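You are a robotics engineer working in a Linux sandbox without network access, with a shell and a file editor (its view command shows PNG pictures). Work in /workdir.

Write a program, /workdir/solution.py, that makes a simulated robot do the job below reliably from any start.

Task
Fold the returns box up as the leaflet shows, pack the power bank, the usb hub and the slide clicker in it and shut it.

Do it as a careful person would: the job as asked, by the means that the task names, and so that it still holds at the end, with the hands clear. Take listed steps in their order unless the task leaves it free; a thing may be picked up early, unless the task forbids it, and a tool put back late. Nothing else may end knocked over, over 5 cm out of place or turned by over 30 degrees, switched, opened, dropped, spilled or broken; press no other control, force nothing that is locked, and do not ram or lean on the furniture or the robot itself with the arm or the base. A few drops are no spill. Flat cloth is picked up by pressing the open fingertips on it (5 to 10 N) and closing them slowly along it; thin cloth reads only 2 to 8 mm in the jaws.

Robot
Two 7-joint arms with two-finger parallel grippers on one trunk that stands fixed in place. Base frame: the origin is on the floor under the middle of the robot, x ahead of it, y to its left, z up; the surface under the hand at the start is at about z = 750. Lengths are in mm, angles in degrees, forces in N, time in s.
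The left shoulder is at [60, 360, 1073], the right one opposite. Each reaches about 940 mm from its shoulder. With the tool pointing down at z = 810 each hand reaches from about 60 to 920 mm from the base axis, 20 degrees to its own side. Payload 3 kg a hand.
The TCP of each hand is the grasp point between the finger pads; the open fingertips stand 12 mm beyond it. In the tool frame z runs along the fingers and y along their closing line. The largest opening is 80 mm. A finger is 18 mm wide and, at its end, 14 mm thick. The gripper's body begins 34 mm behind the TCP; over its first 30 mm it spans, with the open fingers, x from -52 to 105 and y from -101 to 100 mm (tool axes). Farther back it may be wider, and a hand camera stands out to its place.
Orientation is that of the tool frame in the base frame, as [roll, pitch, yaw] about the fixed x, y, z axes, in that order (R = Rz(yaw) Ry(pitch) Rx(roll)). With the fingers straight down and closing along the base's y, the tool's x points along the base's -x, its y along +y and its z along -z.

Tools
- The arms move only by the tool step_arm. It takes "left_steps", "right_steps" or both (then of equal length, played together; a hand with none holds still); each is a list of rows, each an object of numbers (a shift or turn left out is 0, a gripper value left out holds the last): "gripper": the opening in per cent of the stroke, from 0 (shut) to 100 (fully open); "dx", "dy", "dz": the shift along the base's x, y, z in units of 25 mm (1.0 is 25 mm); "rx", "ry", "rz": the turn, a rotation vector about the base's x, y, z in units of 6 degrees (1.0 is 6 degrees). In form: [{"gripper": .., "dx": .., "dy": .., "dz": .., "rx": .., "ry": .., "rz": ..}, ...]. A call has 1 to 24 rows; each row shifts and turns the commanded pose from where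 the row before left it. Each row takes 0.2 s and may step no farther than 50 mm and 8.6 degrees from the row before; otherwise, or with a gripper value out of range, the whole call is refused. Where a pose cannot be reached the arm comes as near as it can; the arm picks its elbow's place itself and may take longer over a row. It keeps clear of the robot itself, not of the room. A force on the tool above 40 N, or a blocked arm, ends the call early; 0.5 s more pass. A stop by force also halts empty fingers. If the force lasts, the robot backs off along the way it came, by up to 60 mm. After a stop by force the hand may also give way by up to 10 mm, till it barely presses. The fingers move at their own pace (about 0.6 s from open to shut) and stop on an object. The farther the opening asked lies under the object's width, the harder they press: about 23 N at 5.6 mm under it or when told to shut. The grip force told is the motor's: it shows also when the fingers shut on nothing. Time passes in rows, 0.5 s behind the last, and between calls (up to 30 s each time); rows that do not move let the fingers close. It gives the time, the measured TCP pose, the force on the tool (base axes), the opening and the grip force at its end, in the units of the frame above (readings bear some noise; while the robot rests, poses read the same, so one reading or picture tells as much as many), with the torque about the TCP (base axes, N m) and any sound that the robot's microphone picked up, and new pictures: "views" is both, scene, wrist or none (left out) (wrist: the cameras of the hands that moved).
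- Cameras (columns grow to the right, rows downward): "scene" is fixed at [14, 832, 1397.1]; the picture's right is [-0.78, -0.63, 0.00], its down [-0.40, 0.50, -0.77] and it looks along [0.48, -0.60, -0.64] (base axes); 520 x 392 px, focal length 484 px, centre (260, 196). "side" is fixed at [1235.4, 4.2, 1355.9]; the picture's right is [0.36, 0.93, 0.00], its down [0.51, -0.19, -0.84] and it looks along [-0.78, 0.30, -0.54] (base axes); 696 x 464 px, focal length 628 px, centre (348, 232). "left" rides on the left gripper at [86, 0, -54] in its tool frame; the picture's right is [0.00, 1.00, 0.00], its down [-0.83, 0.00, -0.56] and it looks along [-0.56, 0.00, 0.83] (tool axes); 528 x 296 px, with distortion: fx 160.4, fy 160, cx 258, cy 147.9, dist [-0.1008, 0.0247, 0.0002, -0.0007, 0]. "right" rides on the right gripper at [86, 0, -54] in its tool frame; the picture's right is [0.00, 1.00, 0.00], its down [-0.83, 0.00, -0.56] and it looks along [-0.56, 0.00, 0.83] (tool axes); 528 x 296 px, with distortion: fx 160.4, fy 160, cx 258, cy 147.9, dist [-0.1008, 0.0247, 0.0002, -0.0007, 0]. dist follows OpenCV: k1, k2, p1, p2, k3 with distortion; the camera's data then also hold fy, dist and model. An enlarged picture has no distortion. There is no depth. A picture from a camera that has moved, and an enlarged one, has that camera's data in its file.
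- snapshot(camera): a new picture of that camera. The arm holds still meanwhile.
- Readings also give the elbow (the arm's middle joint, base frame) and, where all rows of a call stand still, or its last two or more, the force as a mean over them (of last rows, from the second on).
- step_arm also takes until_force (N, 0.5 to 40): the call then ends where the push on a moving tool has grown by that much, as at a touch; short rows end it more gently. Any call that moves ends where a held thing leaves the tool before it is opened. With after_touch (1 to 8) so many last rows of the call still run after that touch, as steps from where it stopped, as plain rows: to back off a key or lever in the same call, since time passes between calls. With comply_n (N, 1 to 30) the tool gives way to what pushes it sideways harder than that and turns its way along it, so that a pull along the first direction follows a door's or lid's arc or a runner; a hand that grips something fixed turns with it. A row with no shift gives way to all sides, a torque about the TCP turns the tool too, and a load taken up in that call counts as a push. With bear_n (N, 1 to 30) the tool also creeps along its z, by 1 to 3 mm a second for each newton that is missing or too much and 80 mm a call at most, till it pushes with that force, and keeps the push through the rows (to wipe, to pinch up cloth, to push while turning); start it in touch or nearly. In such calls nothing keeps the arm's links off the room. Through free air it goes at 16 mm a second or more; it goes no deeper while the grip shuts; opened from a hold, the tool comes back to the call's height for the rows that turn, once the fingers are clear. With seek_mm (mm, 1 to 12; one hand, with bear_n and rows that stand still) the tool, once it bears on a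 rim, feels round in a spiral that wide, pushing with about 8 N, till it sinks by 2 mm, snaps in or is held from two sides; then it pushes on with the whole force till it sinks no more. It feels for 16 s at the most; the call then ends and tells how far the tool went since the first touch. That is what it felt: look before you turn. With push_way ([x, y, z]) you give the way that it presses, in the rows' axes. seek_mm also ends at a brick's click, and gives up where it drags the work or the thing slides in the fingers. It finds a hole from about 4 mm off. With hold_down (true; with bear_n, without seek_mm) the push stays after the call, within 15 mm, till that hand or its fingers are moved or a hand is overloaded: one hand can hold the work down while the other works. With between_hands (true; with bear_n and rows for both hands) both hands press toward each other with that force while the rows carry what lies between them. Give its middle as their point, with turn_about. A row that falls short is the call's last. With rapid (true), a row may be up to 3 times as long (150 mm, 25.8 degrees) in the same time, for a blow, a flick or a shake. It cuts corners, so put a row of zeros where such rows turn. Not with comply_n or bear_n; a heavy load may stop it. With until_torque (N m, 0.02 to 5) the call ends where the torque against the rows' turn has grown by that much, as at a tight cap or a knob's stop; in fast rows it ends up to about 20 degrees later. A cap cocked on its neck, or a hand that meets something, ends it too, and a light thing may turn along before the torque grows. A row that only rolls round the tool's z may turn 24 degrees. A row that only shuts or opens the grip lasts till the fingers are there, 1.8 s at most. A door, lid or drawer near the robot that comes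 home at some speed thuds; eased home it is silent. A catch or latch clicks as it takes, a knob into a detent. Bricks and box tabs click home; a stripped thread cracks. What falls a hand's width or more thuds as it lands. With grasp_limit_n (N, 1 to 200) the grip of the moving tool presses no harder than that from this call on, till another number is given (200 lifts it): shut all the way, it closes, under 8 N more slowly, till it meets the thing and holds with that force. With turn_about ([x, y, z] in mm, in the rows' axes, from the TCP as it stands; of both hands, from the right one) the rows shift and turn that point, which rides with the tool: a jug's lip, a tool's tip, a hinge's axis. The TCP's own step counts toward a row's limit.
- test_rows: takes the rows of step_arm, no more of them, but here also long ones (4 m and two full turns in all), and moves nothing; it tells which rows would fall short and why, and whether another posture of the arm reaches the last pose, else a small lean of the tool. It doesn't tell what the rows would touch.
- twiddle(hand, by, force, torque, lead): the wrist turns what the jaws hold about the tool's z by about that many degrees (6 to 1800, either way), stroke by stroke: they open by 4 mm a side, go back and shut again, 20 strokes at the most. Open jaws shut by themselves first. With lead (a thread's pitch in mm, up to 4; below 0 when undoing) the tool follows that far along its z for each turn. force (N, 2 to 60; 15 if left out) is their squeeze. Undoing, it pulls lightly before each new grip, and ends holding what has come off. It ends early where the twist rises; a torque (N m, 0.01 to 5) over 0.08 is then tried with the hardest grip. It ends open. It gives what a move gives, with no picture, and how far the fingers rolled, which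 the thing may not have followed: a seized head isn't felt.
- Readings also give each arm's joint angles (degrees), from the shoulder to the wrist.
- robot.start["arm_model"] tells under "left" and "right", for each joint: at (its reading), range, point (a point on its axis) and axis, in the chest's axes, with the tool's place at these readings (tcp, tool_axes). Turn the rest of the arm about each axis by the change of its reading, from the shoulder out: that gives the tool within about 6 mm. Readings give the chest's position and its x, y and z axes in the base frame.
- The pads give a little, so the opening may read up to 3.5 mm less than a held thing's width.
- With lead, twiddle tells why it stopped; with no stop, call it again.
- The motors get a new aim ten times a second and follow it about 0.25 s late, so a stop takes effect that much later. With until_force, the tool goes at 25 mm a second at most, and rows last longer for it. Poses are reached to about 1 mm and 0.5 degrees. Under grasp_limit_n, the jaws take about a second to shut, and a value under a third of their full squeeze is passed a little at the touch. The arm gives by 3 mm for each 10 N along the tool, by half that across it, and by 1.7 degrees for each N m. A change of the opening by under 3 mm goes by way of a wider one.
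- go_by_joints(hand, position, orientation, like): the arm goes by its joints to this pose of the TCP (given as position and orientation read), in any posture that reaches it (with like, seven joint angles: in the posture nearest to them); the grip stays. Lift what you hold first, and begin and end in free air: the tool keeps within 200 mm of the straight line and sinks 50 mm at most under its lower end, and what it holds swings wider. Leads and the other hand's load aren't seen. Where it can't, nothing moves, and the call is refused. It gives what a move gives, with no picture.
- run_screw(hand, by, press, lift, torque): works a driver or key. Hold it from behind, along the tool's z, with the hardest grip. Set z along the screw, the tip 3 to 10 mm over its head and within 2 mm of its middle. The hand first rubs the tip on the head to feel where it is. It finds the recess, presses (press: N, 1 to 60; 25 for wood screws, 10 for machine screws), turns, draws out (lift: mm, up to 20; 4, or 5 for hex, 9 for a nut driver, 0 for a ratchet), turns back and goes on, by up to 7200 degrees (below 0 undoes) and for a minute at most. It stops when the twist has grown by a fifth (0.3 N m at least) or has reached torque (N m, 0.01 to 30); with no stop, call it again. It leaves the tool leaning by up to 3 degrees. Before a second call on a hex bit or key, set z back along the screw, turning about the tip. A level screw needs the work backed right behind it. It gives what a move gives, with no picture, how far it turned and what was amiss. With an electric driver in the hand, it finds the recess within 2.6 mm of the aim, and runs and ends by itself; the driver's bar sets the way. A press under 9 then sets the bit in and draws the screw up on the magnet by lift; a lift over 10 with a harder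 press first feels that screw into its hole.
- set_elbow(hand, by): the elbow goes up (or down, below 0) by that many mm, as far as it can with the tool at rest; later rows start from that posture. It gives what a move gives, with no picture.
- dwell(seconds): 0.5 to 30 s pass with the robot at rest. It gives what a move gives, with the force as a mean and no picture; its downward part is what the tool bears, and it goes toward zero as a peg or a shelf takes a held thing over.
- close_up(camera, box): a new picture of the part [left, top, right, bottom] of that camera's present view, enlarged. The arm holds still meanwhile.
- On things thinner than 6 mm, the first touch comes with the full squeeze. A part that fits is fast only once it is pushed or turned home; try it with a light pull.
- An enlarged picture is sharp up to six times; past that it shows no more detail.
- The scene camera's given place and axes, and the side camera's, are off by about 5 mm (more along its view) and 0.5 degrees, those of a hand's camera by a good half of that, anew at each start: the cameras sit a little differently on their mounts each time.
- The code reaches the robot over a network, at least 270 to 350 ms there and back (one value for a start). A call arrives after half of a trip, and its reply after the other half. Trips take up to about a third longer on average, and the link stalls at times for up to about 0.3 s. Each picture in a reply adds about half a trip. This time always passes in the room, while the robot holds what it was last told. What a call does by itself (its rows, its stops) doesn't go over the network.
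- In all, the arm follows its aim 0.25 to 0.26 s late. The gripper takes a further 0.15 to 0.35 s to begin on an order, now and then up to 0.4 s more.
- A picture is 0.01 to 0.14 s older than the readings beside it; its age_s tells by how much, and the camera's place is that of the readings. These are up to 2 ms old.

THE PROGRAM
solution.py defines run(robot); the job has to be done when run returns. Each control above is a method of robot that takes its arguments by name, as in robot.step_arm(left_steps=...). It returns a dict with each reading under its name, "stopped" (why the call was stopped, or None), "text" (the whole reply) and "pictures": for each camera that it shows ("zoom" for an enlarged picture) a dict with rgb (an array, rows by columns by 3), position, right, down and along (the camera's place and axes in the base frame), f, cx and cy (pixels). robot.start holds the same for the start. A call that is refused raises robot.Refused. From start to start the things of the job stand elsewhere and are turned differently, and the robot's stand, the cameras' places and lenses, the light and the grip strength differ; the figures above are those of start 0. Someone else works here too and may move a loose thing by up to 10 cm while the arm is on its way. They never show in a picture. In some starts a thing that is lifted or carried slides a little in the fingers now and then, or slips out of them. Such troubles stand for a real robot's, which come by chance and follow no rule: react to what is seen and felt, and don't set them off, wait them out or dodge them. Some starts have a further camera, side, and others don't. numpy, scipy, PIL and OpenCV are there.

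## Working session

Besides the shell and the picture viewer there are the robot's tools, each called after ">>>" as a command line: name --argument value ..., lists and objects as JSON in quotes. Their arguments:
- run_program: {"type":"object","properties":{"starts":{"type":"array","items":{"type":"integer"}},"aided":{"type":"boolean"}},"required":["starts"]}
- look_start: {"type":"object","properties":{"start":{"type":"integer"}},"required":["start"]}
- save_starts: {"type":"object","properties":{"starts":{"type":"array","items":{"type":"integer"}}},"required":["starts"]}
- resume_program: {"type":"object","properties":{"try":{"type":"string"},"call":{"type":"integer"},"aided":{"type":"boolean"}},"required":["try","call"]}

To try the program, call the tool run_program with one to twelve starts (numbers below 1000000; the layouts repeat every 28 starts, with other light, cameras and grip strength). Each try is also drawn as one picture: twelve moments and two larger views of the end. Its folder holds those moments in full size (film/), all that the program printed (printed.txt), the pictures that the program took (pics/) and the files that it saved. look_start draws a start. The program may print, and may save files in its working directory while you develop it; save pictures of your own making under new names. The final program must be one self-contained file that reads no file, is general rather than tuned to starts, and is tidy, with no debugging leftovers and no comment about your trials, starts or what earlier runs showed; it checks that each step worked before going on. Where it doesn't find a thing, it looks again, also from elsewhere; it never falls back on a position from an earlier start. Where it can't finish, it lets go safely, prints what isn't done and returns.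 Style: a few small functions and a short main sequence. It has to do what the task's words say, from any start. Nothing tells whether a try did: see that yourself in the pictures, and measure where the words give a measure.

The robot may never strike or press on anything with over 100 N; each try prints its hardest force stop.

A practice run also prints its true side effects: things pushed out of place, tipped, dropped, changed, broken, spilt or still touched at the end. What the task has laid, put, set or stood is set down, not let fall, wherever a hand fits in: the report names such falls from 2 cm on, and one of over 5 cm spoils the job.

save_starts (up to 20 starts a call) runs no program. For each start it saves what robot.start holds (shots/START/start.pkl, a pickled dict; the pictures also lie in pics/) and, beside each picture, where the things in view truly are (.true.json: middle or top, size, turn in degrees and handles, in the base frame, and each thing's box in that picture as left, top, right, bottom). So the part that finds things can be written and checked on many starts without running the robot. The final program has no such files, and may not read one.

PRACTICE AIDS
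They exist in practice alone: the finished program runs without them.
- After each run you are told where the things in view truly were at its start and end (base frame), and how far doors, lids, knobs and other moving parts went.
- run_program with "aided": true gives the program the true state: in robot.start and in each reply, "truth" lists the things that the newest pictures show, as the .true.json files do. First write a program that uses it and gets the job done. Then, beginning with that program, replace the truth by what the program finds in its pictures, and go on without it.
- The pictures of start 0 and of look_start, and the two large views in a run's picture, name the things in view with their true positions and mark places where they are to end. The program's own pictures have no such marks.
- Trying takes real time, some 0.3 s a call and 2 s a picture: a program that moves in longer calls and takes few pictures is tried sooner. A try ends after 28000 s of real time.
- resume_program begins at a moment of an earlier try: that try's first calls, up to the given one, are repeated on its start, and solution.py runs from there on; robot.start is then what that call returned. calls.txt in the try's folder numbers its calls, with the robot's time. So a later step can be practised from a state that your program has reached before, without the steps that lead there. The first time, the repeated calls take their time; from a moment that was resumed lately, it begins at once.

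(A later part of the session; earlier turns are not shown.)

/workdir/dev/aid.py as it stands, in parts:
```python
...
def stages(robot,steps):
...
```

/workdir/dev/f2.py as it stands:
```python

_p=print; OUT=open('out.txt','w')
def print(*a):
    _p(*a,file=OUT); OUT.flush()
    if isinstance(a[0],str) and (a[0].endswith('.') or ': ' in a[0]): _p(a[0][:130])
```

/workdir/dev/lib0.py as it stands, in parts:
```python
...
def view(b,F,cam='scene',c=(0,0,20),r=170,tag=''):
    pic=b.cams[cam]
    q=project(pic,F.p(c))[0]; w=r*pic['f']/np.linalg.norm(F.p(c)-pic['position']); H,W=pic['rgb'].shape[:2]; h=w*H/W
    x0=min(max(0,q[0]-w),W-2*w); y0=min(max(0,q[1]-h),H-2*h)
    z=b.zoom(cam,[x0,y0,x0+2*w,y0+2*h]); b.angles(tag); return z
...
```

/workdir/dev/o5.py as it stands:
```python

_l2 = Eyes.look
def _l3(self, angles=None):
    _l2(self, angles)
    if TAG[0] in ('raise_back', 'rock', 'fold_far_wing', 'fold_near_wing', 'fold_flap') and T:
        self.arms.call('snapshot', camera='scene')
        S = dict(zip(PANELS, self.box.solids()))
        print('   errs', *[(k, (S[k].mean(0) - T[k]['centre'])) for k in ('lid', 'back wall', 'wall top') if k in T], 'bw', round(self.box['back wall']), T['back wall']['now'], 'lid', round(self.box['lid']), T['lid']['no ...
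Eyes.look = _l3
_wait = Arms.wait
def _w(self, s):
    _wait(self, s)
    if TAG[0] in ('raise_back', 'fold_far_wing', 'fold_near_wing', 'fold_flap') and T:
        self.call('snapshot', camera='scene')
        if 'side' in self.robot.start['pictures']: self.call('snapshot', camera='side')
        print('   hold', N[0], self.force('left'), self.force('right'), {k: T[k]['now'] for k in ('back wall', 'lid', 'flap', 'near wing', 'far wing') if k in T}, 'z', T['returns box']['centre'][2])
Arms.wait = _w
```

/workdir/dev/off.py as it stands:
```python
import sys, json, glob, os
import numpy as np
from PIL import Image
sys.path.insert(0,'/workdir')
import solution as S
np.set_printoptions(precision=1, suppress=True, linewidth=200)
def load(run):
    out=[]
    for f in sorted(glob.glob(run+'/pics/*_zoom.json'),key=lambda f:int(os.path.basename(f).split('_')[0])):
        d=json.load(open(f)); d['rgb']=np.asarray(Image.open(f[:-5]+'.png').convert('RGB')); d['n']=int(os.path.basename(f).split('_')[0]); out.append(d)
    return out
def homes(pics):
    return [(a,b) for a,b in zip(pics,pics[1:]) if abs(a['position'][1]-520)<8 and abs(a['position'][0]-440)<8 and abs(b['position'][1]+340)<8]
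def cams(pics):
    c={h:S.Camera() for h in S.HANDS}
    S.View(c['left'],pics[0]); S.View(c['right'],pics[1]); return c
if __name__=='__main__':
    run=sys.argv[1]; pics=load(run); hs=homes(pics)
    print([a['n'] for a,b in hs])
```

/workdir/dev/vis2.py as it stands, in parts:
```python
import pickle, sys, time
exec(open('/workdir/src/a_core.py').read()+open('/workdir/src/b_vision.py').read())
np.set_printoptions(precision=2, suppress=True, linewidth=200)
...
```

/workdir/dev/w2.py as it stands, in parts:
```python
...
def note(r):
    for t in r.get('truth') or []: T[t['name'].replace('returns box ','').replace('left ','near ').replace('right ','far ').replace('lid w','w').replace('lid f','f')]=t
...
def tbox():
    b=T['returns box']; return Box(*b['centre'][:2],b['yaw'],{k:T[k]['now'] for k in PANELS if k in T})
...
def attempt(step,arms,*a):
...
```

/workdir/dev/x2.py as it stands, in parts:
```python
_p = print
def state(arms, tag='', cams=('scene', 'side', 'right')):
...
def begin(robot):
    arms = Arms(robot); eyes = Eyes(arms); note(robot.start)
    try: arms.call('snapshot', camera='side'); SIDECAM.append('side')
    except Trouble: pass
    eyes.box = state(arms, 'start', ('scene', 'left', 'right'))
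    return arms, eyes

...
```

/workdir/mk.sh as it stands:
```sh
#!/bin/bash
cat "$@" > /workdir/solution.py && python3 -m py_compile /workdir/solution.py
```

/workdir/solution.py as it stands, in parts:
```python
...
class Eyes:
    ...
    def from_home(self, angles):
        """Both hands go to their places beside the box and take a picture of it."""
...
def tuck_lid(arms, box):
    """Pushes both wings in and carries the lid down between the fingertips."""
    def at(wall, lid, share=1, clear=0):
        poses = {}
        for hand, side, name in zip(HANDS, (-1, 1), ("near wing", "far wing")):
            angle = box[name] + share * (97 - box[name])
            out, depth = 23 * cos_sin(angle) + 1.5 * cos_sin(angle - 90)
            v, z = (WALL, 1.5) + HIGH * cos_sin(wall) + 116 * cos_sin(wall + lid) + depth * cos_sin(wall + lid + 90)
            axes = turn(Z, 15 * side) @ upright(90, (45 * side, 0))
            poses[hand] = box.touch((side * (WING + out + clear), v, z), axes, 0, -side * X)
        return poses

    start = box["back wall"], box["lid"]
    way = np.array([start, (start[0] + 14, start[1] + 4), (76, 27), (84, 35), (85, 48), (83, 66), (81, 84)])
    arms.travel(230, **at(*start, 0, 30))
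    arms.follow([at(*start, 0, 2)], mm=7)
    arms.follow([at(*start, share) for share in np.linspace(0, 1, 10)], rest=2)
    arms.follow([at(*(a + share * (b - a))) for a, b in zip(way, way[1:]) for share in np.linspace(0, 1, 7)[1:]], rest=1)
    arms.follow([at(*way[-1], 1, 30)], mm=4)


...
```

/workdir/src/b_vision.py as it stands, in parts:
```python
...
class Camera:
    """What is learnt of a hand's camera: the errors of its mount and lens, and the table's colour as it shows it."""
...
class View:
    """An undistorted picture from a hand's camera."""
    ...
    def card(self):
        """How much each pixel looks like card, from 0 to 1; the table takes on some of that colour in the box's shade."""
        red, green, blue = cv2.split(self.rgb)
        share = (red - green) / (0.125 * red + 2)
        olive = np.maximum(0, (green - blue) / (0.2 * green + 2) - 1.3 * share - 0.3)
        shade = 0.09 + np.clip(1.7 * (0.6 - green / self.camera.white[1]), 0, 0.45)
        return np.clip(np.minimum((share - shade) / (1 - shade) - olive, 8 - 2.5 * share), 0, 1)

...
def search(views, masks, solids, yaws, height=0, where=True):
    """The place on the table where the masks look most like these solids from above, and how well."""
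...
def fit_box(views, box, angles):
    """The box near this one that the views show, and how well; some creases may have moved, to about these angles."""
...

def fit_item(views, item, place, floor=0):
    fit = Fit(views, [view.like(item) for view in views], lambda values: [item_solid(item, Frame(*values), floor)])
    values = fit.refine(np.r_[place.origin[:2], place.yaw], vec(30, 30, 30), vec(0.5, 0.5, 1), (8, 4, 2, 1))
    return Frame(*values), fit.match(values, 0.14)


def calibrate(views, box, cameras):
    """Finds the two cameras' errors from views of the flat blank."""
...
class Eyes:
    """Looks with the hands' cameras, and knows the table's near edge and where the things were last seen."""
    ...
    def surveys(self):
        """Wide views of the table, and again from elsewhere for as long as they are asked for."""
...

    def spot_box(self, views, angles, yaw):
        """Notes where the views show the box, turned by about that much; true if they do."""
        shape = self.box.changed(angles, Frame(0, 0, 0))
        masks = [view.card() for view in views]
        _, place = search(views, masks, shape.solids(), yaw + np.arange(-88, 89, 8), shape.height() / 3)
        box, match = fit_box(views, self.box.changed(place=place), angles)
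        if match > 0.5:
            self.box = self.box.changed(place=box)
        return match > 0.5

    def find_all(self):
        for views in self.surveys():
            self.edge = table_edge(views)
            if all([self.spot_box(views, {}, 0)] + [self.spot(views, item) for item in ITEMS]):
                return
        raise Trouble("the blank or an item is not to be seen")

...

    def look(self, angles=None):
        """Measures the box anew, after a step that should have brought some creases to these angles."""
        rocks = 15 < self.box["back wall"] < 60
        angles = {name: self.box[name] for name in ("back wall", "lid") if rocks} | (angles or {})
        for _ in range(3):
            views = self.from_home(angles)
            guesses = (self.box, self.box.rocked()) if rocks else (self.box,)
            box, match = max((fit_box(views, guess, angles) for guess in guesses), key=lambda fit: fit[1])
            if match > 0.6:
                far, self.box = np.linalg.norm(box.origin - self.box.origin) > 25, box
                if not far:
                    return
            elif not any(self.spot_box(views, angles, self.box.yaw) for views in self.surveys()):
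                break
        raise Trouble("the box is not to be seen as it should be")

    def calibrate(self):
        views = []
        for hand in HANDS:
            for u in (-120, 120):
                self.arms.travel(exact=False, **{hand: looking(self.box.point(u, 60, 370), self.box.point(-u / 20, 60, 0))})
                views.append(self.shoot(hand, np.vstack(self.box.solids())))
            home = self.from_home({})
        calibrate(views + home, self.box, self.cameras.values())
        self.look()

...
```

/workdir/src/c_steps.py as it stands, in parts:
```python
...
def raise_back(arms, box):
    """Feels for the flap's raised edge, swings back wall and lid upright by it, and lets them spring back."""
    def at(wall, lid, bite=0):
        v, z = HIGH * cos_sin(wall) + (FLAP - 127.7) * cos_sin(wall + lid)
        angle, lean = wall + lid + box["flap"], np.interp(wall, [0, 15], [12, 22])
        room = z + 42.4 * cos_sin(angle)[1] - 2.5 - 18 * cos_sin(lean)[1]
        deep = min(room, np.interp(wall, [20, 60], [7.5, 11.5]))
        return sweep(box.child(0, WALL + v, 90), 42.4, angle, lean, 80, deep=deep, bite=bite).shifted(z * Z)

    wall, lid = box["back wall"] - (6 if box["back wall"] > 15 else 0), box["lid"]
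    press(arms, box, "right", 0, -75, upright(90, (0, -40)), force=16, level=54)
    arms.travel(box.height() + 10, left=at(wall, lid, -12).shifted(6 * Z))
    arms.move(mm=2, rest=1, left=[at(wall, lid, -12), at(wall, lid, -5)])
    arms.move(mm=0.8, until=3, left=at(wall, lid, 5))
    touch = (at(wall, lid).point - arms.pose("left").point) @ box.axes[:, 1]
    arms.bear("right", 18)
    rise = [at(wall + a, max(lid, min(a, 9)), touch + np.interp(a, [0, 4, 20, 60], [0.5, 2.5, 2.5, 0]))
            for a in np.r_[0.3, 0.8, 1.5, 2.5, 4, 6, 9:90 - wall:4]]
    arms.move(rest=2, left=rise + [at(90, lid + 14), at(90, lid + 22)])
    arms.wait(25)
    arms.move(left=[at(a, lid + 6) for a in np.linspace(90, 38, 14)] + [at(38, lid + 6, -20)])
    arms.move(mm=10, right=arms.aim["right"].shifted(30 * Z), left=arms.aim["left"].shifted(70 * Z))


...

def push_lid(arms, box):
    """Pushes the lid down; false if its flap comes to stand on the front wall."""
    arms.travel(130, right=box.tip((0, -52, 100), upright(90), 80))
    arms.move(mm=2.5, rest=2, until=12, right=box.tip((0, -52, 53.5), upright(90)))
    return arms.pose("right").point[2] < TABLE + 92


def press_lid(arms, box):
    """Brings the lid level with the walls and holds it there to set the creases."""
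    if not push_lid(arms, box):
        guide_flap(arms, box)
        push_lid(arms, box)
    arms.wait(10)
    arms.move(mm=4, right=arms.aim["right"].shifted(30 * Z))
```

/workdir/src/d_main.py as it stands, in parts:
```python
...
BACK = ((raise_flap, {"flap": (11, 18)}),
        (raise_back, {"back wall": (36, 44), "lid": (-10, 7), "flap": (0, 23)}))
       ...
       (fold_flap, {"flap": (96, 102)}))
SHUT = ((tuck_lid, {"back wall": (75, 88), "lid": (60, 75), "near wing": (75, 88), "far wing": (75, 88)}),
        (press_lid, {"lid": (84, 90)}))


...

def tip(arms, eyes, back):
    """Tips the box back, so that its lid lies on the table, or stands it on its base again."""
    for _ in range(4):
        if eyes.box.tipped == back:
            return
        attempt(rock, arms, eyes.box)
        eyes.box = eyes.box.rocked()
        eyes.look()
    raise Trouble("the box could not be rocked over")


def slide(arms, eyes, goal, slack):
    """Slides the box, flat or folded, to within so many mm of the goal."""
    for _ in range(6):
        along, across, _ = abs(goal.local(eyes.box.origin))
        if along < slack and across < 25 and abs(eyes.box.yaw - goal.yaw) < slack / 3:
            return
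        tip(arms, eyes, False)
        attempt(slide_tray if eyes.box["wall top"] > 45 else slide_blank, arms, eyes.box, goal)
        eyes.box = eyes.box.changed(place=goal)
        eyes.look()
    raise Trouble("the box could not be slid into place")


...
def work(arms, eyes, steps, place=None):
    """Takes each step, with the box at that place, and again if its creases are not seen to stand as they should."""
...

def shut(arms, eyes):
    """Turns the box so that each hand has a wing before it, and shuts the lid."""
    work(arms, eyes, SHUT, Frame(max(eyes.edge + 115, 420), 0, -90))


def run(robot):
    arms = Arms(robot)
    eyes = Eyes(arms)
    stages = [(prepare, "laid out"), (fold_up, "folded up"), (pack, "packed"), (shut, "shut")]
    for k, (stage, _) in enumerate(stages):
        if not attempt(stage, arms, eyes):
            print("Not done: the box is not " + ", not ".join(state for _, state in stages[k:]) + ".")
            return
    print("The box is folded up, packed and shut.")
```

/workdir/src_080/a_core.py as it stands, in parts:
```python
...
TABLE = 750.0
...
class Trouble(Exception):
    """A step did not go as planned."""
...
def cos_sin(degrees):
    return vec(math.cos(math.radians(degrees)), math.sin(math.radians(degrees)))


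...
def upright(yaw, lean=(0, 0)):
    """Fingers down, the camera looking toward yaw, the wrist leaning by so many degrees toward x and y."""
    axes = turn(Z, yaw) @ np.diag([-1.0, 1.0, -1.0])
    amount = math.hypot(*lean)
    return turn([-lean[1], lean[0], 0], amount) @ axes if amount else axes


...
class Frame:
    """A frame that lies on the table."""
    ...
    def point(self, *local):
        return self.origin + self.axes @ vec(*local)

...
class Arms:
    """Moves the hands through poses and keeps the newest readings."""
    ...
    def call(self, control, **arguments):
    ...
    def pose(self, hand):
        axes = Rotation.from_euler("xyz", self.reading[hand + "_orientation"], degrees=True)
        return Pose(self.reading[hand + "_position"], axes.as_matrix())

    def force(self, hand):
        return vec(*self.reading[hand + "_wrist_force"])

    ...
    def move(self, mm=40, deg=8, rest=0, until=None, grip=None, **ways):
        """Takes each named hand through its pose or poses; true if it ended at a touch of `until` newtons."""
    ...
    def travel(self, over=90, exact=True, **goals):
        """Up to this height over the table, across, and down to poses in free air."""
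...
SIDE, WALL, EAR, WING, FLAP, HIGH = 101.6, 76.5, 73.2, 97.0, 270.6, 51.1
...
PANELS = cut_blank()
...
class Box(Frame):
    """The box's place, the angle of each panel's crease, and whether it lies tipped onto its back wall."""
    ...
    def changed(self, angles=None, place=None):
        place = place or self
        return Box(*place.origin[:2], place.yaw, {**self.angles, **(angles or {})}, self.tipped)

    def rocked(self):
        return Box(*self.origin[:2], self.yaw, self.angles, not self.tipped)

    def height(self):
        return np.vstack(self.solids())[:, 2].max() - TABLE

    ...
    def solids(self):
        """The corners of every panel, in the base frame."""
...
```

>>> resume_program --try "080_start1053" --call 298 --aided true

```text
start 1053: the program ran to its end; ended at 1087 s after 120 calls; force stops 0; side effects: none; picture: runs/084_start1053/film.png
truly, at the start (base frame, mm): returns box middle [621.0, 165.0, 751.0], turned 25.0 degrees; power bank middle [887.0, -57.0, 760.0], turned -21.0 degrees; returns box inside top [620.0, 167.0, 753.0], turned 25.0 degrees; usb hub middle [468.0, -227.0, 759.0], turned -97.0 degrees; slide clicker middle [618.0, -130.0, 760.0], turned -143.0 degrees; returns box back wall middle [578.0, 258.0, 751.0], turned to -0.0 degrees (shut 90.0, open 0.0); returns box right back ear middle [694.0, 311.0, 751.0], turned to 0.0 degrees (shut 90.0, open 0.0); returns box lid middle [538.0, 346.0, 751.0], turned to -0.0 degrees (shut 90.0, open 0.0); returns box right lid wing middle [642.0, 398.0, 751.0], turned to 0.0 degrees (shut 90.0, open 0.0); returns box right side middle [737.0, 219.0, 751.0], turned to 0.0 degrees (shut 90.0, open 0.0); returns box left back ear middle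 [463.0, 205.0, 751.0], turned to 0.0 degrees (shut 90.0, open 0.0); returns box left front ear middle [549.0, 19.0, 751.0], turned to -0.0 degrees (shut 90.0, open 0.0); returns box left lid wing middle [431.0, 301.0, 751.0], turned to 0.0 degrees (shut 90.0, open 0.0); returns box lid flap middle [499.0, 430.0, 751.0], turned to -0.0 degrees (shut 90.0, open 0.0); returns box left side middle [506.0, 112.0, 751.0], turned to 0.0 degrees (shut 90.0, open 0.0); returns box front wall middle [664.0, 72.0, 751.0], turned to -0.0 degrees (shut 90.0, open 0.0)
truly, at the end (base frame, mm): returns box middle [533.0, 57.0, 801.0], turned 0.0 degrees; power bank middle [664.0, -331.0, 760.0], turned 0.0 degrees; returns box inside top [533.0, 60.0, 801.0], turned 0.0 degrees; usb hub middle [488.0, -330.0, 759.0], turned -90.0 degrees; slide clicker middle [574.0, -331.0, 760.0], turned 180.0 degrees; returns box wall top middle [532.0, 34.0, 887.0], turned to 85.9 degrees (shut 90.0, open 0.0); returns box front wall middle [532.0, 15.0, 870.0], turned to 89.4 degrees (shut 90.0, open 0.0); returns box lid flap middle [534.0, 326.0, 789.0], turned to 23.3 degrees (shut 90.0, open 0.0); returns box inner wall middle [532.0, 21.0, 866.0], turned to 93.2 degrees (shut 90.0, open 0.0); returns box left lid wing middle [417.0, 242.0, 765.0], turned to 0.1 degrees (shut 90.0, open 0.0)
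truly, parts that move: returns box back wall turns from 90 (shut) to 0 (open) degrees: -0 at the start, -0.2 to 90.5 on the way, 39.8 at the end; returns box right back ear turns from 90 (shut) to 0 (open) degrees: 0 at the start, 0 to 90 on the way, 89.4 at the end; returns box lid turns from 90 (shut) to 0 (open) degrees: -0 at the start, -0 to 29.1 on the way, 10.3 at the end; returns box right lid wing turns from 90 (shut) to 0 (open) degrees: 0 at the start, 0 to 15.9 on the way, 15.9 at the end; returns box right side turns from 90 (shut) to 0 (open) degrees: 0 at the start, 0 to 89.1 on the way, 89 at the end; returns box left back ear turns from 90 (shut) to 0 (open) degrees: 0 at the start, 0 to 90 on the way, 89.4 at the end; returns box left front ear turns from 90 (shut) to 0 (open) degrees: -0 at the start, -0 to 89.6 on the way, 89.6 at the end; returns box left lid wing turns from 90 (shut) to 0 (open) degrees: 0 at the start, 0 to 0.2 on the way, 0.1 at the end
start 4 tilt 0 bw 0.0 ? lid -0.0 flap 17.8 FL [0.  0.4]
home 28 tilt 0 bw 39.8 ? lid 12.1 flap 23.4 FL [0.5 0.5]
rocked 37 tilt 36 bw 36.6  lid 10.7 flap 23.3 FL [0.  0.2]
home 45 tilt 36 bw 36.6 ? lid 10.7 flap 23.3 FL [-0.5  0.3]
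home 59 tilt 0 bw 35.8 ? lid 10.7 flap 23.3 FL [-0.5  0.9]
 part 72 tilt 0 bw 35.8 ? lid 10.7 flap 23.3 FL [-0.8  0.2]
 part 76 tilt 0 bw 35.8 ? lid 13.6 flap 23.3 FL [ 0.4 -0.5]
 part 80 tilt 0 bw 67.9  lid 18.0 flap 23.3 FL [1.1 0.4]
 part 84 tilt 0 bw 90.5  lid 27.5 flap 23.4 FL [0.3 0.8]
 part 89 tilt 0 bw 69.1  lid 17.9 flap 23.5 FL [-0.3 -0.4]
 part 93 tilt 0 bw 69.1 ? lid 14.0 flap 23.5 FL [-0.8  0.2]
 part 97 tilt 0 bw 69.1 ? lid 12.4 flap 23.5 FL [-0.8  0.7]
home 106 tilt 0 bw 44.5 ? lid 12.3 flap 23.5 FL [-0.1 -0.2]
home 120 tilt 40 bw 39.8 ? lid 10.3 flap 23.3 FL [-0.4 -0.3]
```

```bash
cd /workdir && cat > dev/x3.py <<'EOF'

def run(robot):
    arms, eyes = begin(robot)
    def home(): eyes.from_home({'back wall': 44}); eyes.box = state(arms, 'home', ('scene', 'left', 'right'))
    for off in (-2.5, -1.5):
        OFF[0] = off
        attempt(raise_back, arms, eyes.box); home()
        if eyes.box['back wall'] > 30: break
OFF = [0]
EOF
./mk.sh src/*.py dev/w2.py dev/x2.py dev/x3.py; sed -i 's/^    touch = (at(wall, lid).point/    touch = OFF[0] + (at(wall, lid).point/' solution.py; grep -c "OFF\[0\] +" solution.py
```

```text
1
```

>>> resume_program --try "080_start1053" --call 298 --aided true

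```text
start 1053: the program ran to its end; ended at 915 s after 27 calls; force stops 0; side effects: none; picture: runs/085_start1053/film.png
truly, at the start (base frame, mm): returns box middle [621.0, 165.0, 751.0], turned 25.0 degrees; power bank middle [887.0, -57.0, 760.0], turned -21.0 degrees; returns box inside top [620.0, 167.0, 753.0], turned 25.0 degrees; usb hub middle [468.0, -227.0, 759.0], turned -97.0 degrees; slide clicker middle [618.0, -130.0, 760.0], turned -143.0 degrees; returns box back wall middle [578.0, 258.0, 751.0], turned to -0.0 degrees (shut 90.0, open 0.0); returns box right back ear middle [694.0, 311.0, 751.0], turned to 0.0 degrees (shut 90.0, open 0.0); returns box lid middle [538.0, 346.0, 751.0], turned to -0.0 degrees (shut 90.0, open 0.0); returns box right lid wing middle [642.0, 398.0, 751.0], turned to 0.0 degrees (shut 90.0, open 0.0); returns box right side middle [737.0, 219.0, 751.0], turned to 0.0 degrees (shut 90.0, open 0.0); returns box left back ear middle [463.0, 205.0, 751.0], turned to 0.0 degrees (shut 90.0, open 0.0); returns box left front ear middle [549.0, 19.0, 751.0], turned to -0.0 degrees (shut 90.0, open 0.0); returns box left lid wing middle [431.0, 301.0, 751.0], turned to 0.0 degrees (shut 90.0, open 0.0); returns box lid flap middle [499.0, 430.0, 751.0], turned to -0.0 degrees (shut 90.0, open 0.0); returns box left side middle [506.0, 112.0, 751.0], turned to 0.0 degrees (shut 90.0, open 0.0); returns box front wall middle [664.0, 72.0, 751.0], turned to -0.0 degrees (shut 90.0, open 0.0)
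truly, at the end (base frame, mm): returns box middle [529.0, 40.0, 751.0], turned 0.0 degrees; power bank middle [664.0, -331.0, 760.0], turned 0.0 degrees; returns box inside top [529.0, 42.0, 753.0], turned 0.0 degrees; usb hub middle [488.0, -330.0, 759.0], turned -90.0 degrees; slide clicker middle [574.0, -331.0, 760.0], turned 180.0 degrees; returns box lid flap middle [528.0, 248.0, 919.0], turned to 23.5 degrees (shut 90.0, open 0.0); returns box left lid wing middle [412.0, 200.0, 845.0], turned to 0.2 degrees (shut 90.0, open 0.0); returns box lid middle [529.0, 198.0, 843.0], turned to 7.4 degrees (shut 90.0, open 0.0); returns box right lid wing middle [644.0, 196.0, 849.0], turned to 15.8 degrees (shut 90.0, open 0.0); returns box wall top middle [529.0, -34.0, 803.0], turned to 85.6 degrees (shut 90.0, open 0.0); returns box front wall middle [529.0, -37.0, 777.0], turned to 89.4 degrees (shut 90.0, open 0.0); returns box inner wall middle [529.0, -30.0, 778.0], turned to 93.5 degrees (shut 90.0, open 0.0)
truly, parts that move: returns box back wall turns from 90 (shut) to 0 (open) degrees: -0 at the start, -0.3 to 90.5 on the way, 43.9 at the end; returns box right back ear turns from 90 (shut) to 0 (open) degrees: 0 at the start, 0 to 90 on the way, 90 at the end; returns box lid turns from 90 (shut) to 0 (open) degrees: -0 at the start, -0 to 19.3 on the way, 7.4 at the end; returns box right lid wing turns from 90 (shut) to 0 (open) degrees: 0 at the start, 0 to 15.8 on the way, 15.8 at the end; returns box right side turns from 90 (shut) to 0 (open) degrees: 0 at the start, 0 to 89.1 on the way, 89 at the end; returns box left back ear turns from 90 (shut) to 0 (open) degrees: 0 at the start, 0 to 90 on the way, 90 at the end; returns box left front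 ear turns from 90 (shut) to 0 (open) degrees: -0 at the start, -0 to 89.6 on the way, 89.6 at the end; returns box left lid wing turns from 90 (shut) to 0 (open) degrees: 0 at the start, 0 to 0.2 on the way, 0.2 at the end
start 4 tilt 0 bw 0.0 ? lid -0.0 flap 17.8 FL [0.  0.4]
home 27 tilt 0 bw 43.9 ? lid 7.4 flap 23.5 FL [-0.2 -0.4]
```

```bash
cd /workdir && python3 - <<'EOF'
p='src/c_steps.py'; s=open(p).read()
s=s.replace("[0, 4, 20, 60], [0.5, 2.5, 2.5, 0]","[0, 4, 20, 60], [0.5, 2, 2, 0]")
old=s[s.index('def push_lid'):s.index('def press_lid')]
new='''def push_lid(arms, box):
    """Pushes the lid down from as high as it stands; false if its flap comes to stand on the front wall."""
    def at(slope):
        return box.tip((0, WALL - 124 * cos_sin(max(slope, 15))[0], 53.5 + 133 * cos_sin(slope)[1]), upright(90), 80)

    start = max(22, 187 - box["back wall"] - box["lid"])
    arms.travel(max(130, box.height() + 25), right=at(start))
    arms.move(mm=2.5, rest=2, until=12, right=[at(15), at(0)])
    return arms.pose("right").point[2] < TABLE + 92


'''
open(p,'w').write(s.replace(old,new))

p='src/b_vision.py'; s=open(p).read()
old=s[s.index('    def look(self'):s.index('    def calibrate(self)')]
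new='''    def look(self, angles=None):
        """Measures the box anew, after a step that should have brought some creases to these angles."""
        angles = angles or {}
        for _ in range(3):
            views = self.from_home(angles)
            box, match = max((fit_box(views, *guess) for guess in outcomes(self.box, angles)), key=lambda fit: fit[1])
            if match > 0.6:
                far, self.box = np.linalg.norm(box.origin - self.box.origin) > 25, box
                if not far:
                    return
            elif not any(self.spot_box(views, *guess) for views in self.surveys() for guess in outcomes(self.box, angles)):
                break
        raise Trouble("the box is not to be seen as it should be")

'''
s=s.replace(old,new)
old=s[s.index('    def spot_box(self'):s.index('    def find_all(self)')]
new='''    def spot_box(self, views, guess, angles):
        """Notes where the views show a box like this one, turned by up to a right angle; true if they do."""
        shape = guess.changed(angles, Frame(0, 0, 0))
        masks = [view.card() for view in views]
        _, place = search(views, masks, shape.solids(), guess.yaw + np.arange(-88, 89, 8), shape.height() / 3)
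        box, match = fit_box(views, guess.changed(place=place), angles)
        if match > 0.5:
            self.box = guess.changed(place=box)
        return match > 0.5

'''
s=s.replace(old,new)
s=s.replace("self.spot_box(views, {}, 0)","self.spot_box(views, Box(0, 0, 0), {})")
s=s.replace('''def fit_item(views''','''def outcomes(box, angles):
    """Guesses for fit_box: a half-open box can rock over, and a lid that was tucked in can spring up again."""
    if box["back wall"] > 60:
        sprung = {"back wall": 40, "lid": 35, "near wing": 58, "far wing": 58}
        return (box, angles), (box.changed(sprung), sprung)
    if box["back wall"] > 15:
        angles = {name: box[name] for name in ("back wall", "lid")} | angles
        return (box, angles), (box.rocked(), angles)
    return ((box, angles),)


def fit_item(views''')
open(p,'w').write(s)

p='src/d_main.py'; s=open(p).read()
s=s.replace('''SHUT = ((tuck_lid, {"back wall": (75, 88), "lid": (60, 75), "near wing": (75, 88), "far wing": (75, 88)}),
        (press_lid, {"lid": (84, 90)}))
''','''TUCK = ((tuck_lid, {"back wall": (72, 88), "lid": (55, 75), "near wing": (75, 88), "far wing": (75, 88)}),)
''')
old=s[s.index('def shut('):s.index('def run(')]
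new='''def shut(arms, eyes):
    """Turns the box so that each hand has a wing before it, and shuts the lid, again if it does not stay down."""
    for _ in range(4):
        if eyes.box["back wall"] < 60:
            work(arms, eyes, TUCK, Frame(max(eyes.edge + 115, 420), 0, -90))
        attempt(press_lid, arms, eyes.box)
        eyes.look({"back wall": 90, "lid": 90})
        if eyes.box["back wall"] + eyes.box["lid"] > 173:
            return
    raise Trouble("the lid does not stay shut")


'''
s=s.replace(old,new)
old=s[s.index('def tip('):s.index('def slide(')]
new='''def tip(arms, eyes, back):
    """Tips the box back, so that its lid lies on the table, or stands it on its base again."""
    for tries in range(6):
        if eyes.box.tipped == back:
            return
        if back and tries in (2, 4):  # It only stays tipped if the back wall's crease is set well enough.
            work(arms, eyes, BACK[1:])
        attempt(rock, arms, eyes.box)
        eyes.box = eyes.box.rocked()
        eyes.look()
    raise Trouble("the box could not be rocked over")


'''
s=s.replace(old,new)
open(p,'w').write(s)
EOF
./mk.sh src/*.py; cat dev/off10.py
```

```text
import sys,pickle,cv2,glob; sys.path.insert(0,'/workdir/dev')
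from off import *
from multiprocessing import Pool
cv2.setNumThreads(1)
STEP={f.__name__:list(c) for f,c in S.TRAY+S.BACK+S.LID+S.SHUT}
STEP.update(roll_front=['front wall','wall top','inner wall'],seat_tabs=['front wall','wall top','inner wall'])
def mk(top,slope,cap):
    def card(self):
        red,green,blue=cv2.split(self.rgb)
        share=(red-green)/(0.125*red+2)
        olive=np.maximum(0,(green-blue)/(0.2*green+2)-1.3*share-0.3)
        shade=0.09+np.clip(slope*(top-green/self.camera.white[1]),0,cap)
        return np.clip(np.minimum((share-shade)/(1-shade)-olive,8-2.5*share),0,1).astype(np.float32)
    return card
V=[mk(0,0,0),mk(.7,1.7,.55),mk(.6,1.7,.45)]
def job(a):
    run,i=a; L=pickle.load(open(run+'/log.pkl','rb')); e=L[i]
    cams={h:S.Camera() for h in S.HANDS}
    for h in cams: cams[h].error,cams[h].white=e['cams'][h]
    A=e['est'][2]; tipped=A['base']>0
    box=S.Box(*e['est'][0][:2],e['est'][1],A,tipped)
    keys=list(dict.fromkeys(STEP.get(e['tag'],[])+(['back wall','lid'] if 25<A['back wall']<60 else [])))
    views=[S.View(cams[h],p) for h,p in e['views'][-2:]]; T=e['T']; out=[]
    for c in V:
        S.View.card=c; b,m=S.fit_box(views,box,{k:box[k] for k in keys})
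        So=dict(zip(S.PANELS,b.solids()))
        perr=np.linalg.norm((b.origin-T['returns box']['centre'])[:2]) if not tipped else np.nan
        aerr=[b[k]-T[k]['now'] for k in keys if k in T and k not in('back wall','wall top','inner wall') and not(k=='lid' and 25<A['back wall']<60)]
        lerr=(b['back wall']+b['lid']-T['back wall']['now']-T['lid']['now']) if 25<A['back wall']<60 and not tipped and T['back wall']['now']>20 else np.nan
        m2=S.fit_box(views,box.rocked(),{k:box[k] for k in keys})[1] if 25<A['back wall']<60 else np.nan
        out.append((m,perr,max(map(abs,aerr)) if aerr else np.nan,lerr,m2))
    return run,e['tag'],out
if __name__=='__main__':
    J=[]
    for run in sorted(sum((glob.glob('runs/'+p) for p in sys.argv[1:]),[])):
        L=pickle.load(open(run+'/log.pkl','rb'))
        J+=[(run,i) for i,e in enumerate(L) if e['tag'] not in('find','find_all','packed') and len(e['views'])>=2 and i>3]
    R=Pool().map(job,J); np.set_printoptions(precision=2)
    import warnings; warnings.simplefilter('ignore')
    for tag in dict.fromkeys(r[1] for r in R):
        a=np.array([r[2] for r in R if r[1]==tag])
        print(f'{tag:17}',len(a),'minmatch',a[...,0].min(0),'pos',np.nanmean(a[...,1],0).round(1),'ang',np.nanmax(a[...,2],0).round(0),'lid',np.nanmax(abs(a[...,3]),0).round(0),'wrong',np.nanmax(a[...,4],0))
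```

```bash
cd /workdir && cat > dev/off12.py <<'EOF'
import sys,pickle,cv2,glob; sys.path.insert(0,'/workdir/dev')
from off import *
from multiprocessing import Pool
cv2.setNumThreads(1)
def show(tag,views,box,angles,extra=''):
    fits=[S.fit_box(views,*g) for g in S.outcomes(box,angles)]
    return tag+' '+' | '.join(f"m {m:.2f} bw {b['back wall']:.0f} lid {b['lid']:.0f} w {b['near wing']:.0f} {b['far wing']:.0f} {b.origin[:2]}" for b,m in fits)+extra, max(fits,key=lambda f:f[1])[0]
def job(run):
    L=pickle.load(open(run+'/log.pkl','rb')); i=[k for k,e in enumerate(L) if e['tag']=='press_lid'][-1]; e=L[i]; p=L[i-1]
    cams={h:S.Camera() for h in S.HANDS}
    for h in cams: cams[h].error,cams[h].white=e['cams'][h]
    box=S.Box(*p['est'][0][:2],p['est'][1],p['est'][2]); views=[S.View(cams[h],q) for h,q in e['views'][-2:]]
    a=show(run[5:],views,box,{'back wall':90,'lid':90},f"  true lid {e['T']['lid']['now']}")[0]
    views=[S.View(cams[h],q) for h,q in p['views'][-2:]]
    b=show('',views,box,{'back wall':90,'lid':90})[1]
    return a+f"  unpressed sum {b['back wall']+b['lid']:.0f}"
if __name__=='__main__':
    for r in Pool().map(job,sorted(glob.glob('runs/079*')+glob.glob('runs/078*'))): print(r)
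    pics=load('runs/080_start1055'); c=cams(pics); P={p['n']:p for p in pics}
    V=lambda a,b:[S.View(c['left'],P[a]),S.View(c['right'],P[b])]
    A={k:90 for k in S.PANELS if k!='base'}; A.update({'wall top':86,'inner wall':94,'back wall':38,'lid':5,'near wing':58,'far wing':58,'flap':102})
    box=S.Box(435,5,-90,A); tuck={k:v[1] for k,v in S.TUCK[0][1].items()}
    t,b0=show('before',V(528,529),box,{}); print(t)
    t,b1=show('tucked',V(540,541),b0,tuck); print(t)
    print(show('sprung after tuck',V(551,552),b0,tuck)[0])
    print(show('sprung after press',V(551,552),b1,{'back wall':90,'lid':90})[0])
EOF
python3 dev/off12.py
```

```text
078_start0 m 0.90 bw 92 lid 87 w 88 88 [435.4  -1.6] | m 0.22 bw 62 lid 57 w 56 58 [410.6  -1.3]  true lid 89.4  unpressed sum 165
078_start3 m 0.88 bw 90 lid 92 w 88 88 [423.5  -1.1] | m 0.43 bw 76 lid 27 w 57 55 [412.8  -0.9]  true lid 89.6  unpressed sum 162
078_start7 m 0.90 bw 90 lid 97 w 88 88 [594.1   5.2] | m 0.18 bw 58 lid 25 w -20 147 [584.7   2.7]  true lid 91.3  unpressed sum 160
078_start9 m 0.89 bw 91 lid 90 w 88 88 [422.5   1.8] | m 0.44 bw 78 lid 25 w 58 54 [412.7   1.9]  true lid 90.2  unpressed sum 166
079_start1 m 0.89 bw 89 lid 90 w 88 88 [491.8   0.8] | m 0.29 bw 63 lid 56 w 48 58 [477.1   0.9]  true lid 92.3  unpressed sum 163
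079_start10 m 0.88 bw 88 lid 92 w 88 88 [433.7  -0.4] | m 0.34 bw 71 lid 34 w 60 58 [417.9  -0.8]  true lid 91.7  unpressed sum 164
079_start11 m 0.89 bw 92 lid 87 w 88 88 [484.8  -0.8] | m 0.30 bw 67 lid 49 w 58 58 [469.1  -0.4]  true lid 89.1  unpressed sum 163
079_start14 m 0.90 bw 91 lid 92 w 88 88 [485.9  -1.3] | m 0.31 bw 68 lid 49 w 48 58 [471.7  -1.1]  true lid 89.3  unpressed sum 164
079_start15 m 0.87 bw 92 lid 86 w 88 88 [436.4   1. ] | m 0.22 bw 63 lid 55 w 57 58 [414.4   1.8]  true lid 88.5  unpressed sum 162
079_start16 m 0.88 bw 91 lid 87 w 88 88 [538.4  -1.5] | m 0.26 bw 71 lid 49 w 28 58 [530.6  -0.5]  true lid 88.7  unpressed sum 161
079_start2 m 0.90 bw 90 lid 90 w 88 88 [437.2   0.4] | m 0.22 bw 62 lid 58 w 57 58 [416.2   1.4]  true lid 89.3  unpressed sum 163
079_start22 m 0.90 bw 91 lid 88 w 88 88 [438.1   5.9] | m 0.22 bw 64 lid 56 w 55 58 [417.    5.8]  true lid 88.9  unpressed sum 166
079_start4 m 0.91 bw 91 lid 90 w 88 88 [539.9   2.3] | m 0.20 bw 65 lid 55 w 18 58 [530.5   3.2]  true lid 89.5  unpressed sum 164
079_start5 m 0.89 bw 91 lid 90 w 88 88 [436.2   0.8] | m 0.20 bw 60 lid 59 w 55 58 [412.3   1.9]  true lid 89.1  unpressed sum 163
079_start6 m 0.90 bw 88 lid 92 w 88 88 [527.4  -2.4] | m 0.17 bw 64 lid 56 w 18 58 [514.   -0.4]  true lid 93.1  unpressed sum 165
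079_start8 m 0.89 bw 91 lid 88 w 88 88 [539.5   0.1] | m 0.29 bw 71 lid 48 w -26 58 [530.    0.5]  true lid 88.7  unpressed sum 163
before m 0.82 bw 35 lid 10 w 58 58 [429.7  -2.4] | m 0.48 bw 3 lid 53 w 58 58 [424.2  -2.6]
tucked m 0.78 bw 83 lid 64 w 84 84 [427.6  -0.4] | m 0.32 bw 15 lid 92 w -15 -0 [367.8  -2. ]
sprung after tuck m 0.75 bw 43 lid 25 w 93 67 [438.1   1. ] | m 0.49 bw 2 lid 73 w 40 71 [431.2   1.1]
sprung after press m 0.65 bw 36 lid 34 w 84 84 [440.3   1. ] | m 0.83 bw 41 lid 25 w 43 46 [433.2   1. ]
```

```bash
cd /workdir && cat > dev/x4.py <<'EOF'

def st(arms, tag):
    for c in ('scene', 'side'): arms.call('snapshot', camera=c)
    b = tbox()
    _p(tag, N[0], b.origin[:2], round(b.yaw, 1), 'z', T['returns box']['centre'][2], 'bw', b['back wall'], 'lid', b['lid'], 'w', b['near wing'], b['far wing'], 'flap', b['flap'], 'FL', arms.force('left') @ b.axes, 'FR', arms.force('right') @ b.axes)

def run(robot):
    arms = Arms(robot); eyes = Eyes(arms); note(robot.start); eyes.edge = 315
    A = {k: 90 for k in PANELS if k != 'base'}; A.update({'wall top': 86, 'inner wall': 94, 'back wall': 38, 'lid': 5, 'near wing': 58, 'far wing': 58, 'flap': 102})
    eyes.box = Box(430, -2, -90, A); eyes.look(); st(arms, 'start')
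    old = arms.follow
    def fo(stages, **k):
        for i in range(0, len(stages), 6):
            old(stages[i:i + 6], **k); st(arms, ' part')
    arms.follow = fo
    attempt(tuck_lid, arms, eyes.box); arms.follow = old
    eyes.look({panel: usual for panel, (_, usual) in TUCK[0][1].items()}); st(arms, 'tucked')
    attempt(shut, arms, eyes); st(arms, 'end')
EOF
./mk.sh src/*.py dev/w2.py dev/x2.py dev/x4.py
```

```text
(no output)
```

>>> resume_program --try "080_start1055" --call 473 --aided true

```text
start 1055: the program crashed; ended at 1335 s after 20 calls; force stops 2, the hardest at 40 N; side effects: usb hub was dropped, not set down; usb hub was let fall 8 cm into its place; picture: runs/086_start1055/film.png
truly, at the start (base frame, mm): returns box middle [464.0, 112.0, 751.0], turned 10.0 degrees; power bank middle [456.0, -196.0, 760.0], turned 117.0 degrees; returns box inside top [463.0, 114.0, 753.0], turned 10.0 degrees; usb hub middle [760.0, -119.0, 759.0], turned 177.0 degrees; slide clicker middle [549.0, -81.0, 760.0], turned -79.0 degrees; returns box right back ear middle [570.0, 235.0, 751.0], turned to 0.0 degrees (shut 90.0, open 0.0); returns box right lid wing middle [542.0, 332.0, 751.0], turned to 0.0 degrees (shut 90.0, open 0.0); leaflet middle [885.0, 238.0, 883.0], turned -87.0 degrees; returns box right side middle [589.0, 135.0, 751.0], turned to 0.0 degrees (shut 90.0, open 0.0); returns box inner wall middle [493.0, -45.0, 751.0], turned to 0.0 degrees (shut 90.0, open 0.0); returns box back wall middle [445.0, 213.0, 751.0], turned to 0.0 degrees (shut 90.0, open 0.0); returns box wall top middle [487.0, -17.0, 751.0], turned to 0.0 degrees (shut 90.0, open 0.0); returns box lid middle [428.0, 308.0, 751.0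], turned to 0.0 degrees (shut 90.0, open 0.0); returns box front wall middle [482.0, 12.0, 751.0], turned to -0.0 degrees (shut 90.0, open 0.0); returns box right front ear middle [607.0, 34.0, 751.0], turned to -0.0 degrees (shut 90.0, open 0.0); returns box left front ear middle [357.0, -11.0, 751.0], turned to -0.0 degrees (shut 90.0, open 0.0)
truly, at the end (base frame, mm): returns box middle [451.0, 48.0, 751.0], turned 6.0 degrees; power bank middle [424.0, 34.0, 763.0], turned 177.0 degrees; returns box inside top [451.0, 49.0, 753.0], turned 6.0 degrees; usb hub middle [477.0, -108.0, 762.0], turned -93.0 degrees; slide clicker middle [520.0, 27.0, 763.0], turned -3.0 degrees; returns box inner wall middle [469.0, -111.0, 752.0], turned to -0.0 degrees (shut 90.0, open 0.0); returns box wall top middle [465.0, -83.0, 752.0], turned to 0.0 degrees (shut 90.0, open 0.0); returns box front wall middle [462.0, -54.0, 752.0], turned to 0.0 degrees (shut 90.0, open 0.0); returns box left front ear middle [336.0, -68.0, 752.0], turned to 0.0 degrees (shut 90.0, open 0.0); returns box right front ear middle [589.0, -40.0, 752.0], turned to 0.0 degrees (shut 90.0, open 0.0); returns box left side middle [325.0, 34.0, 752.0], turned to 0.1 degrees (shut 90.0, open 0.0); returns box right side middle [578.0, 62.0, 752.0], turned to 0.0 degrees (shut 90.0, open 0.0); returns box lid flap middle [419.0, 338.0, 752.0], turned to 0.1 degrees (shut 90.0, open 0.0); returns box back wall middle [440.0, 149.0, 752.0], turned to 0.0 degrees (shut 90.0, open 0.0); returns box left back ear middle [314.0, 135.0, 752.0], turned to 0.0 degrees (shut 90.0, open 0.0); returns box lid middle [429.0, 246.0, 752.0], turned to -0.0 degrees (shut 90.0, open 0.0)
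truly, parts that move: returns box right back ear turns from 90 (shut) to 0 (open) degrees: 0 at the start, 0 to 0 on the way, 0 at the end; returns box right lid wing turns from 90 (shut) to 0 (open) degrees: 0 at the start, 0 to 0.2 on the way, 0.2 at the end; returns box right side turns from 90 (shut) to 0 (open) degrees: 0 at the start, 0 to 0 on the way, 0 at the end; returns box inner wall turns from 90 (shut) to 0 (open) degrees: 0 at the start, 0 to 0.1 on the way, -0 at the end; returns box back wall turns from 90 (shut) to 0 (open) degrees: 0 at the start, -0.1 to 0 on the way, 0 at the end; returns box wall top turns from 90 (shut) to 0 (open) degrees: 0 at the start, -0.1 to 0.1 on the way, 0 at the end; returns box lid turns from 90 (shut) to 0 (open) degrees: 0 at the start, 0 to 0.1 on the way, -0 at the end; returns box front wall turns from 90 (shut) to 0 (open) degrees: -0 at the start, -0.1 to 0.1 on the way, 0 at the end
Traceback (most recent call last):
  File "solution.py", line 1407, in run
    eyes.box = Box(430, -2, -90, A); eyes.look(); st(arms, 'start')
                                     ~~~~~~~~~^^
  File "solution.py", line 1333, in _l
    try: _look(self,angles)
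         ~~~~~^^^^^^^^^^^^^
  File "solution.py", line 626, in look
    raise Trouble("the box is not to be seen as it should be")
<run_path>.Trouble: the box is not to be seen as it should be
```

```bash
cd /workdir && python3 - <<'EOF'
import pickle
for r in ('078_start3','078_start9','078_start7','079_start1','079_start2'):
    L=pickle.load(open(f'runs/{r}/log.pkl','rb')); print(r,L[0]['T']['returns box']['centre'])
EOF
cat > dev/o6.py <<'EOF'

END = [84]; MODE = ['']
_run = run; _push = push_lid; _tuck = tuck_lid
def st(arms, tag):
    arms.call('snapshot', camera='scene'); b = tbox()
    print(tag, N[0], b.origin[:2], round(b.yaw, 1), 'z', T['returns box']['centre'][2], 'bw', b['back wall'], 'lid', b['lid'], 'w', b['near wing'], b['far wing'], 'FL', arms.force('left') @ b.axes, 'FR', arms.force('right') @ b.axes)
def tuck_lid(arms, box):
    old = arms.follow
    def fo(stages, **k):
        for i in range(0, len(stages), 6):
            old(stages[i:i + 6], **k); st(arms, ' part')
    if MODE[0] == 'trace': arms.follow = fo
    try: _tuck(arms, box)
    finally: arms.follow = old; END[0] = 84
TUCK = ((tuck_lid, TUCK[0][1]),)
def push_lid(arms, box):
    if MODE[0] != 'knock': return _push(arms, box)
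    MODE[0] = 'trace'
    arms.travel(130, right=box.tip((0, -52, 100), upright(90), 80))
    arms.move(mm=2.5, rest=2, until=12, right=box.tip((0, -52, 53.5), upright(90)))
    return True
def run(robot):
    note(robot.start); x = round(T['returns box']['centre'][0])
    MODE[0] = 'trace' if x in TRACE else 'knock' if x in KNOCK else 'short'
    if MODE[0] != 'trace': END[0] = 69
    print('mode ' + MODE[0] + '.')
    _run(robot)
EOF
```

```text
078_start3 [518.0, 137.0, 751.0]
078_start9 [448.0, 176.0, 751.0]
078_start7 [705.0, 333.0, 751.0]
079_start1 [649.0, 244.0, 751.0]
079_start2 [494.0, 263.0, 751.0]
```

```bash
cd /workdir && echo "TRACE = (464,); KNOCK = (518, 649)" >> dev/o6.py && ./mk.sh src/*.py dev/w2.py dev/o5.py dev/o6.py dev/f2.py && sed -i 's/(83, 66), (81, 84)\])/(83, 66), (81, END[0])])/' solution.py && grep -c "END\[0\])" solution.py
```

```text
1
```

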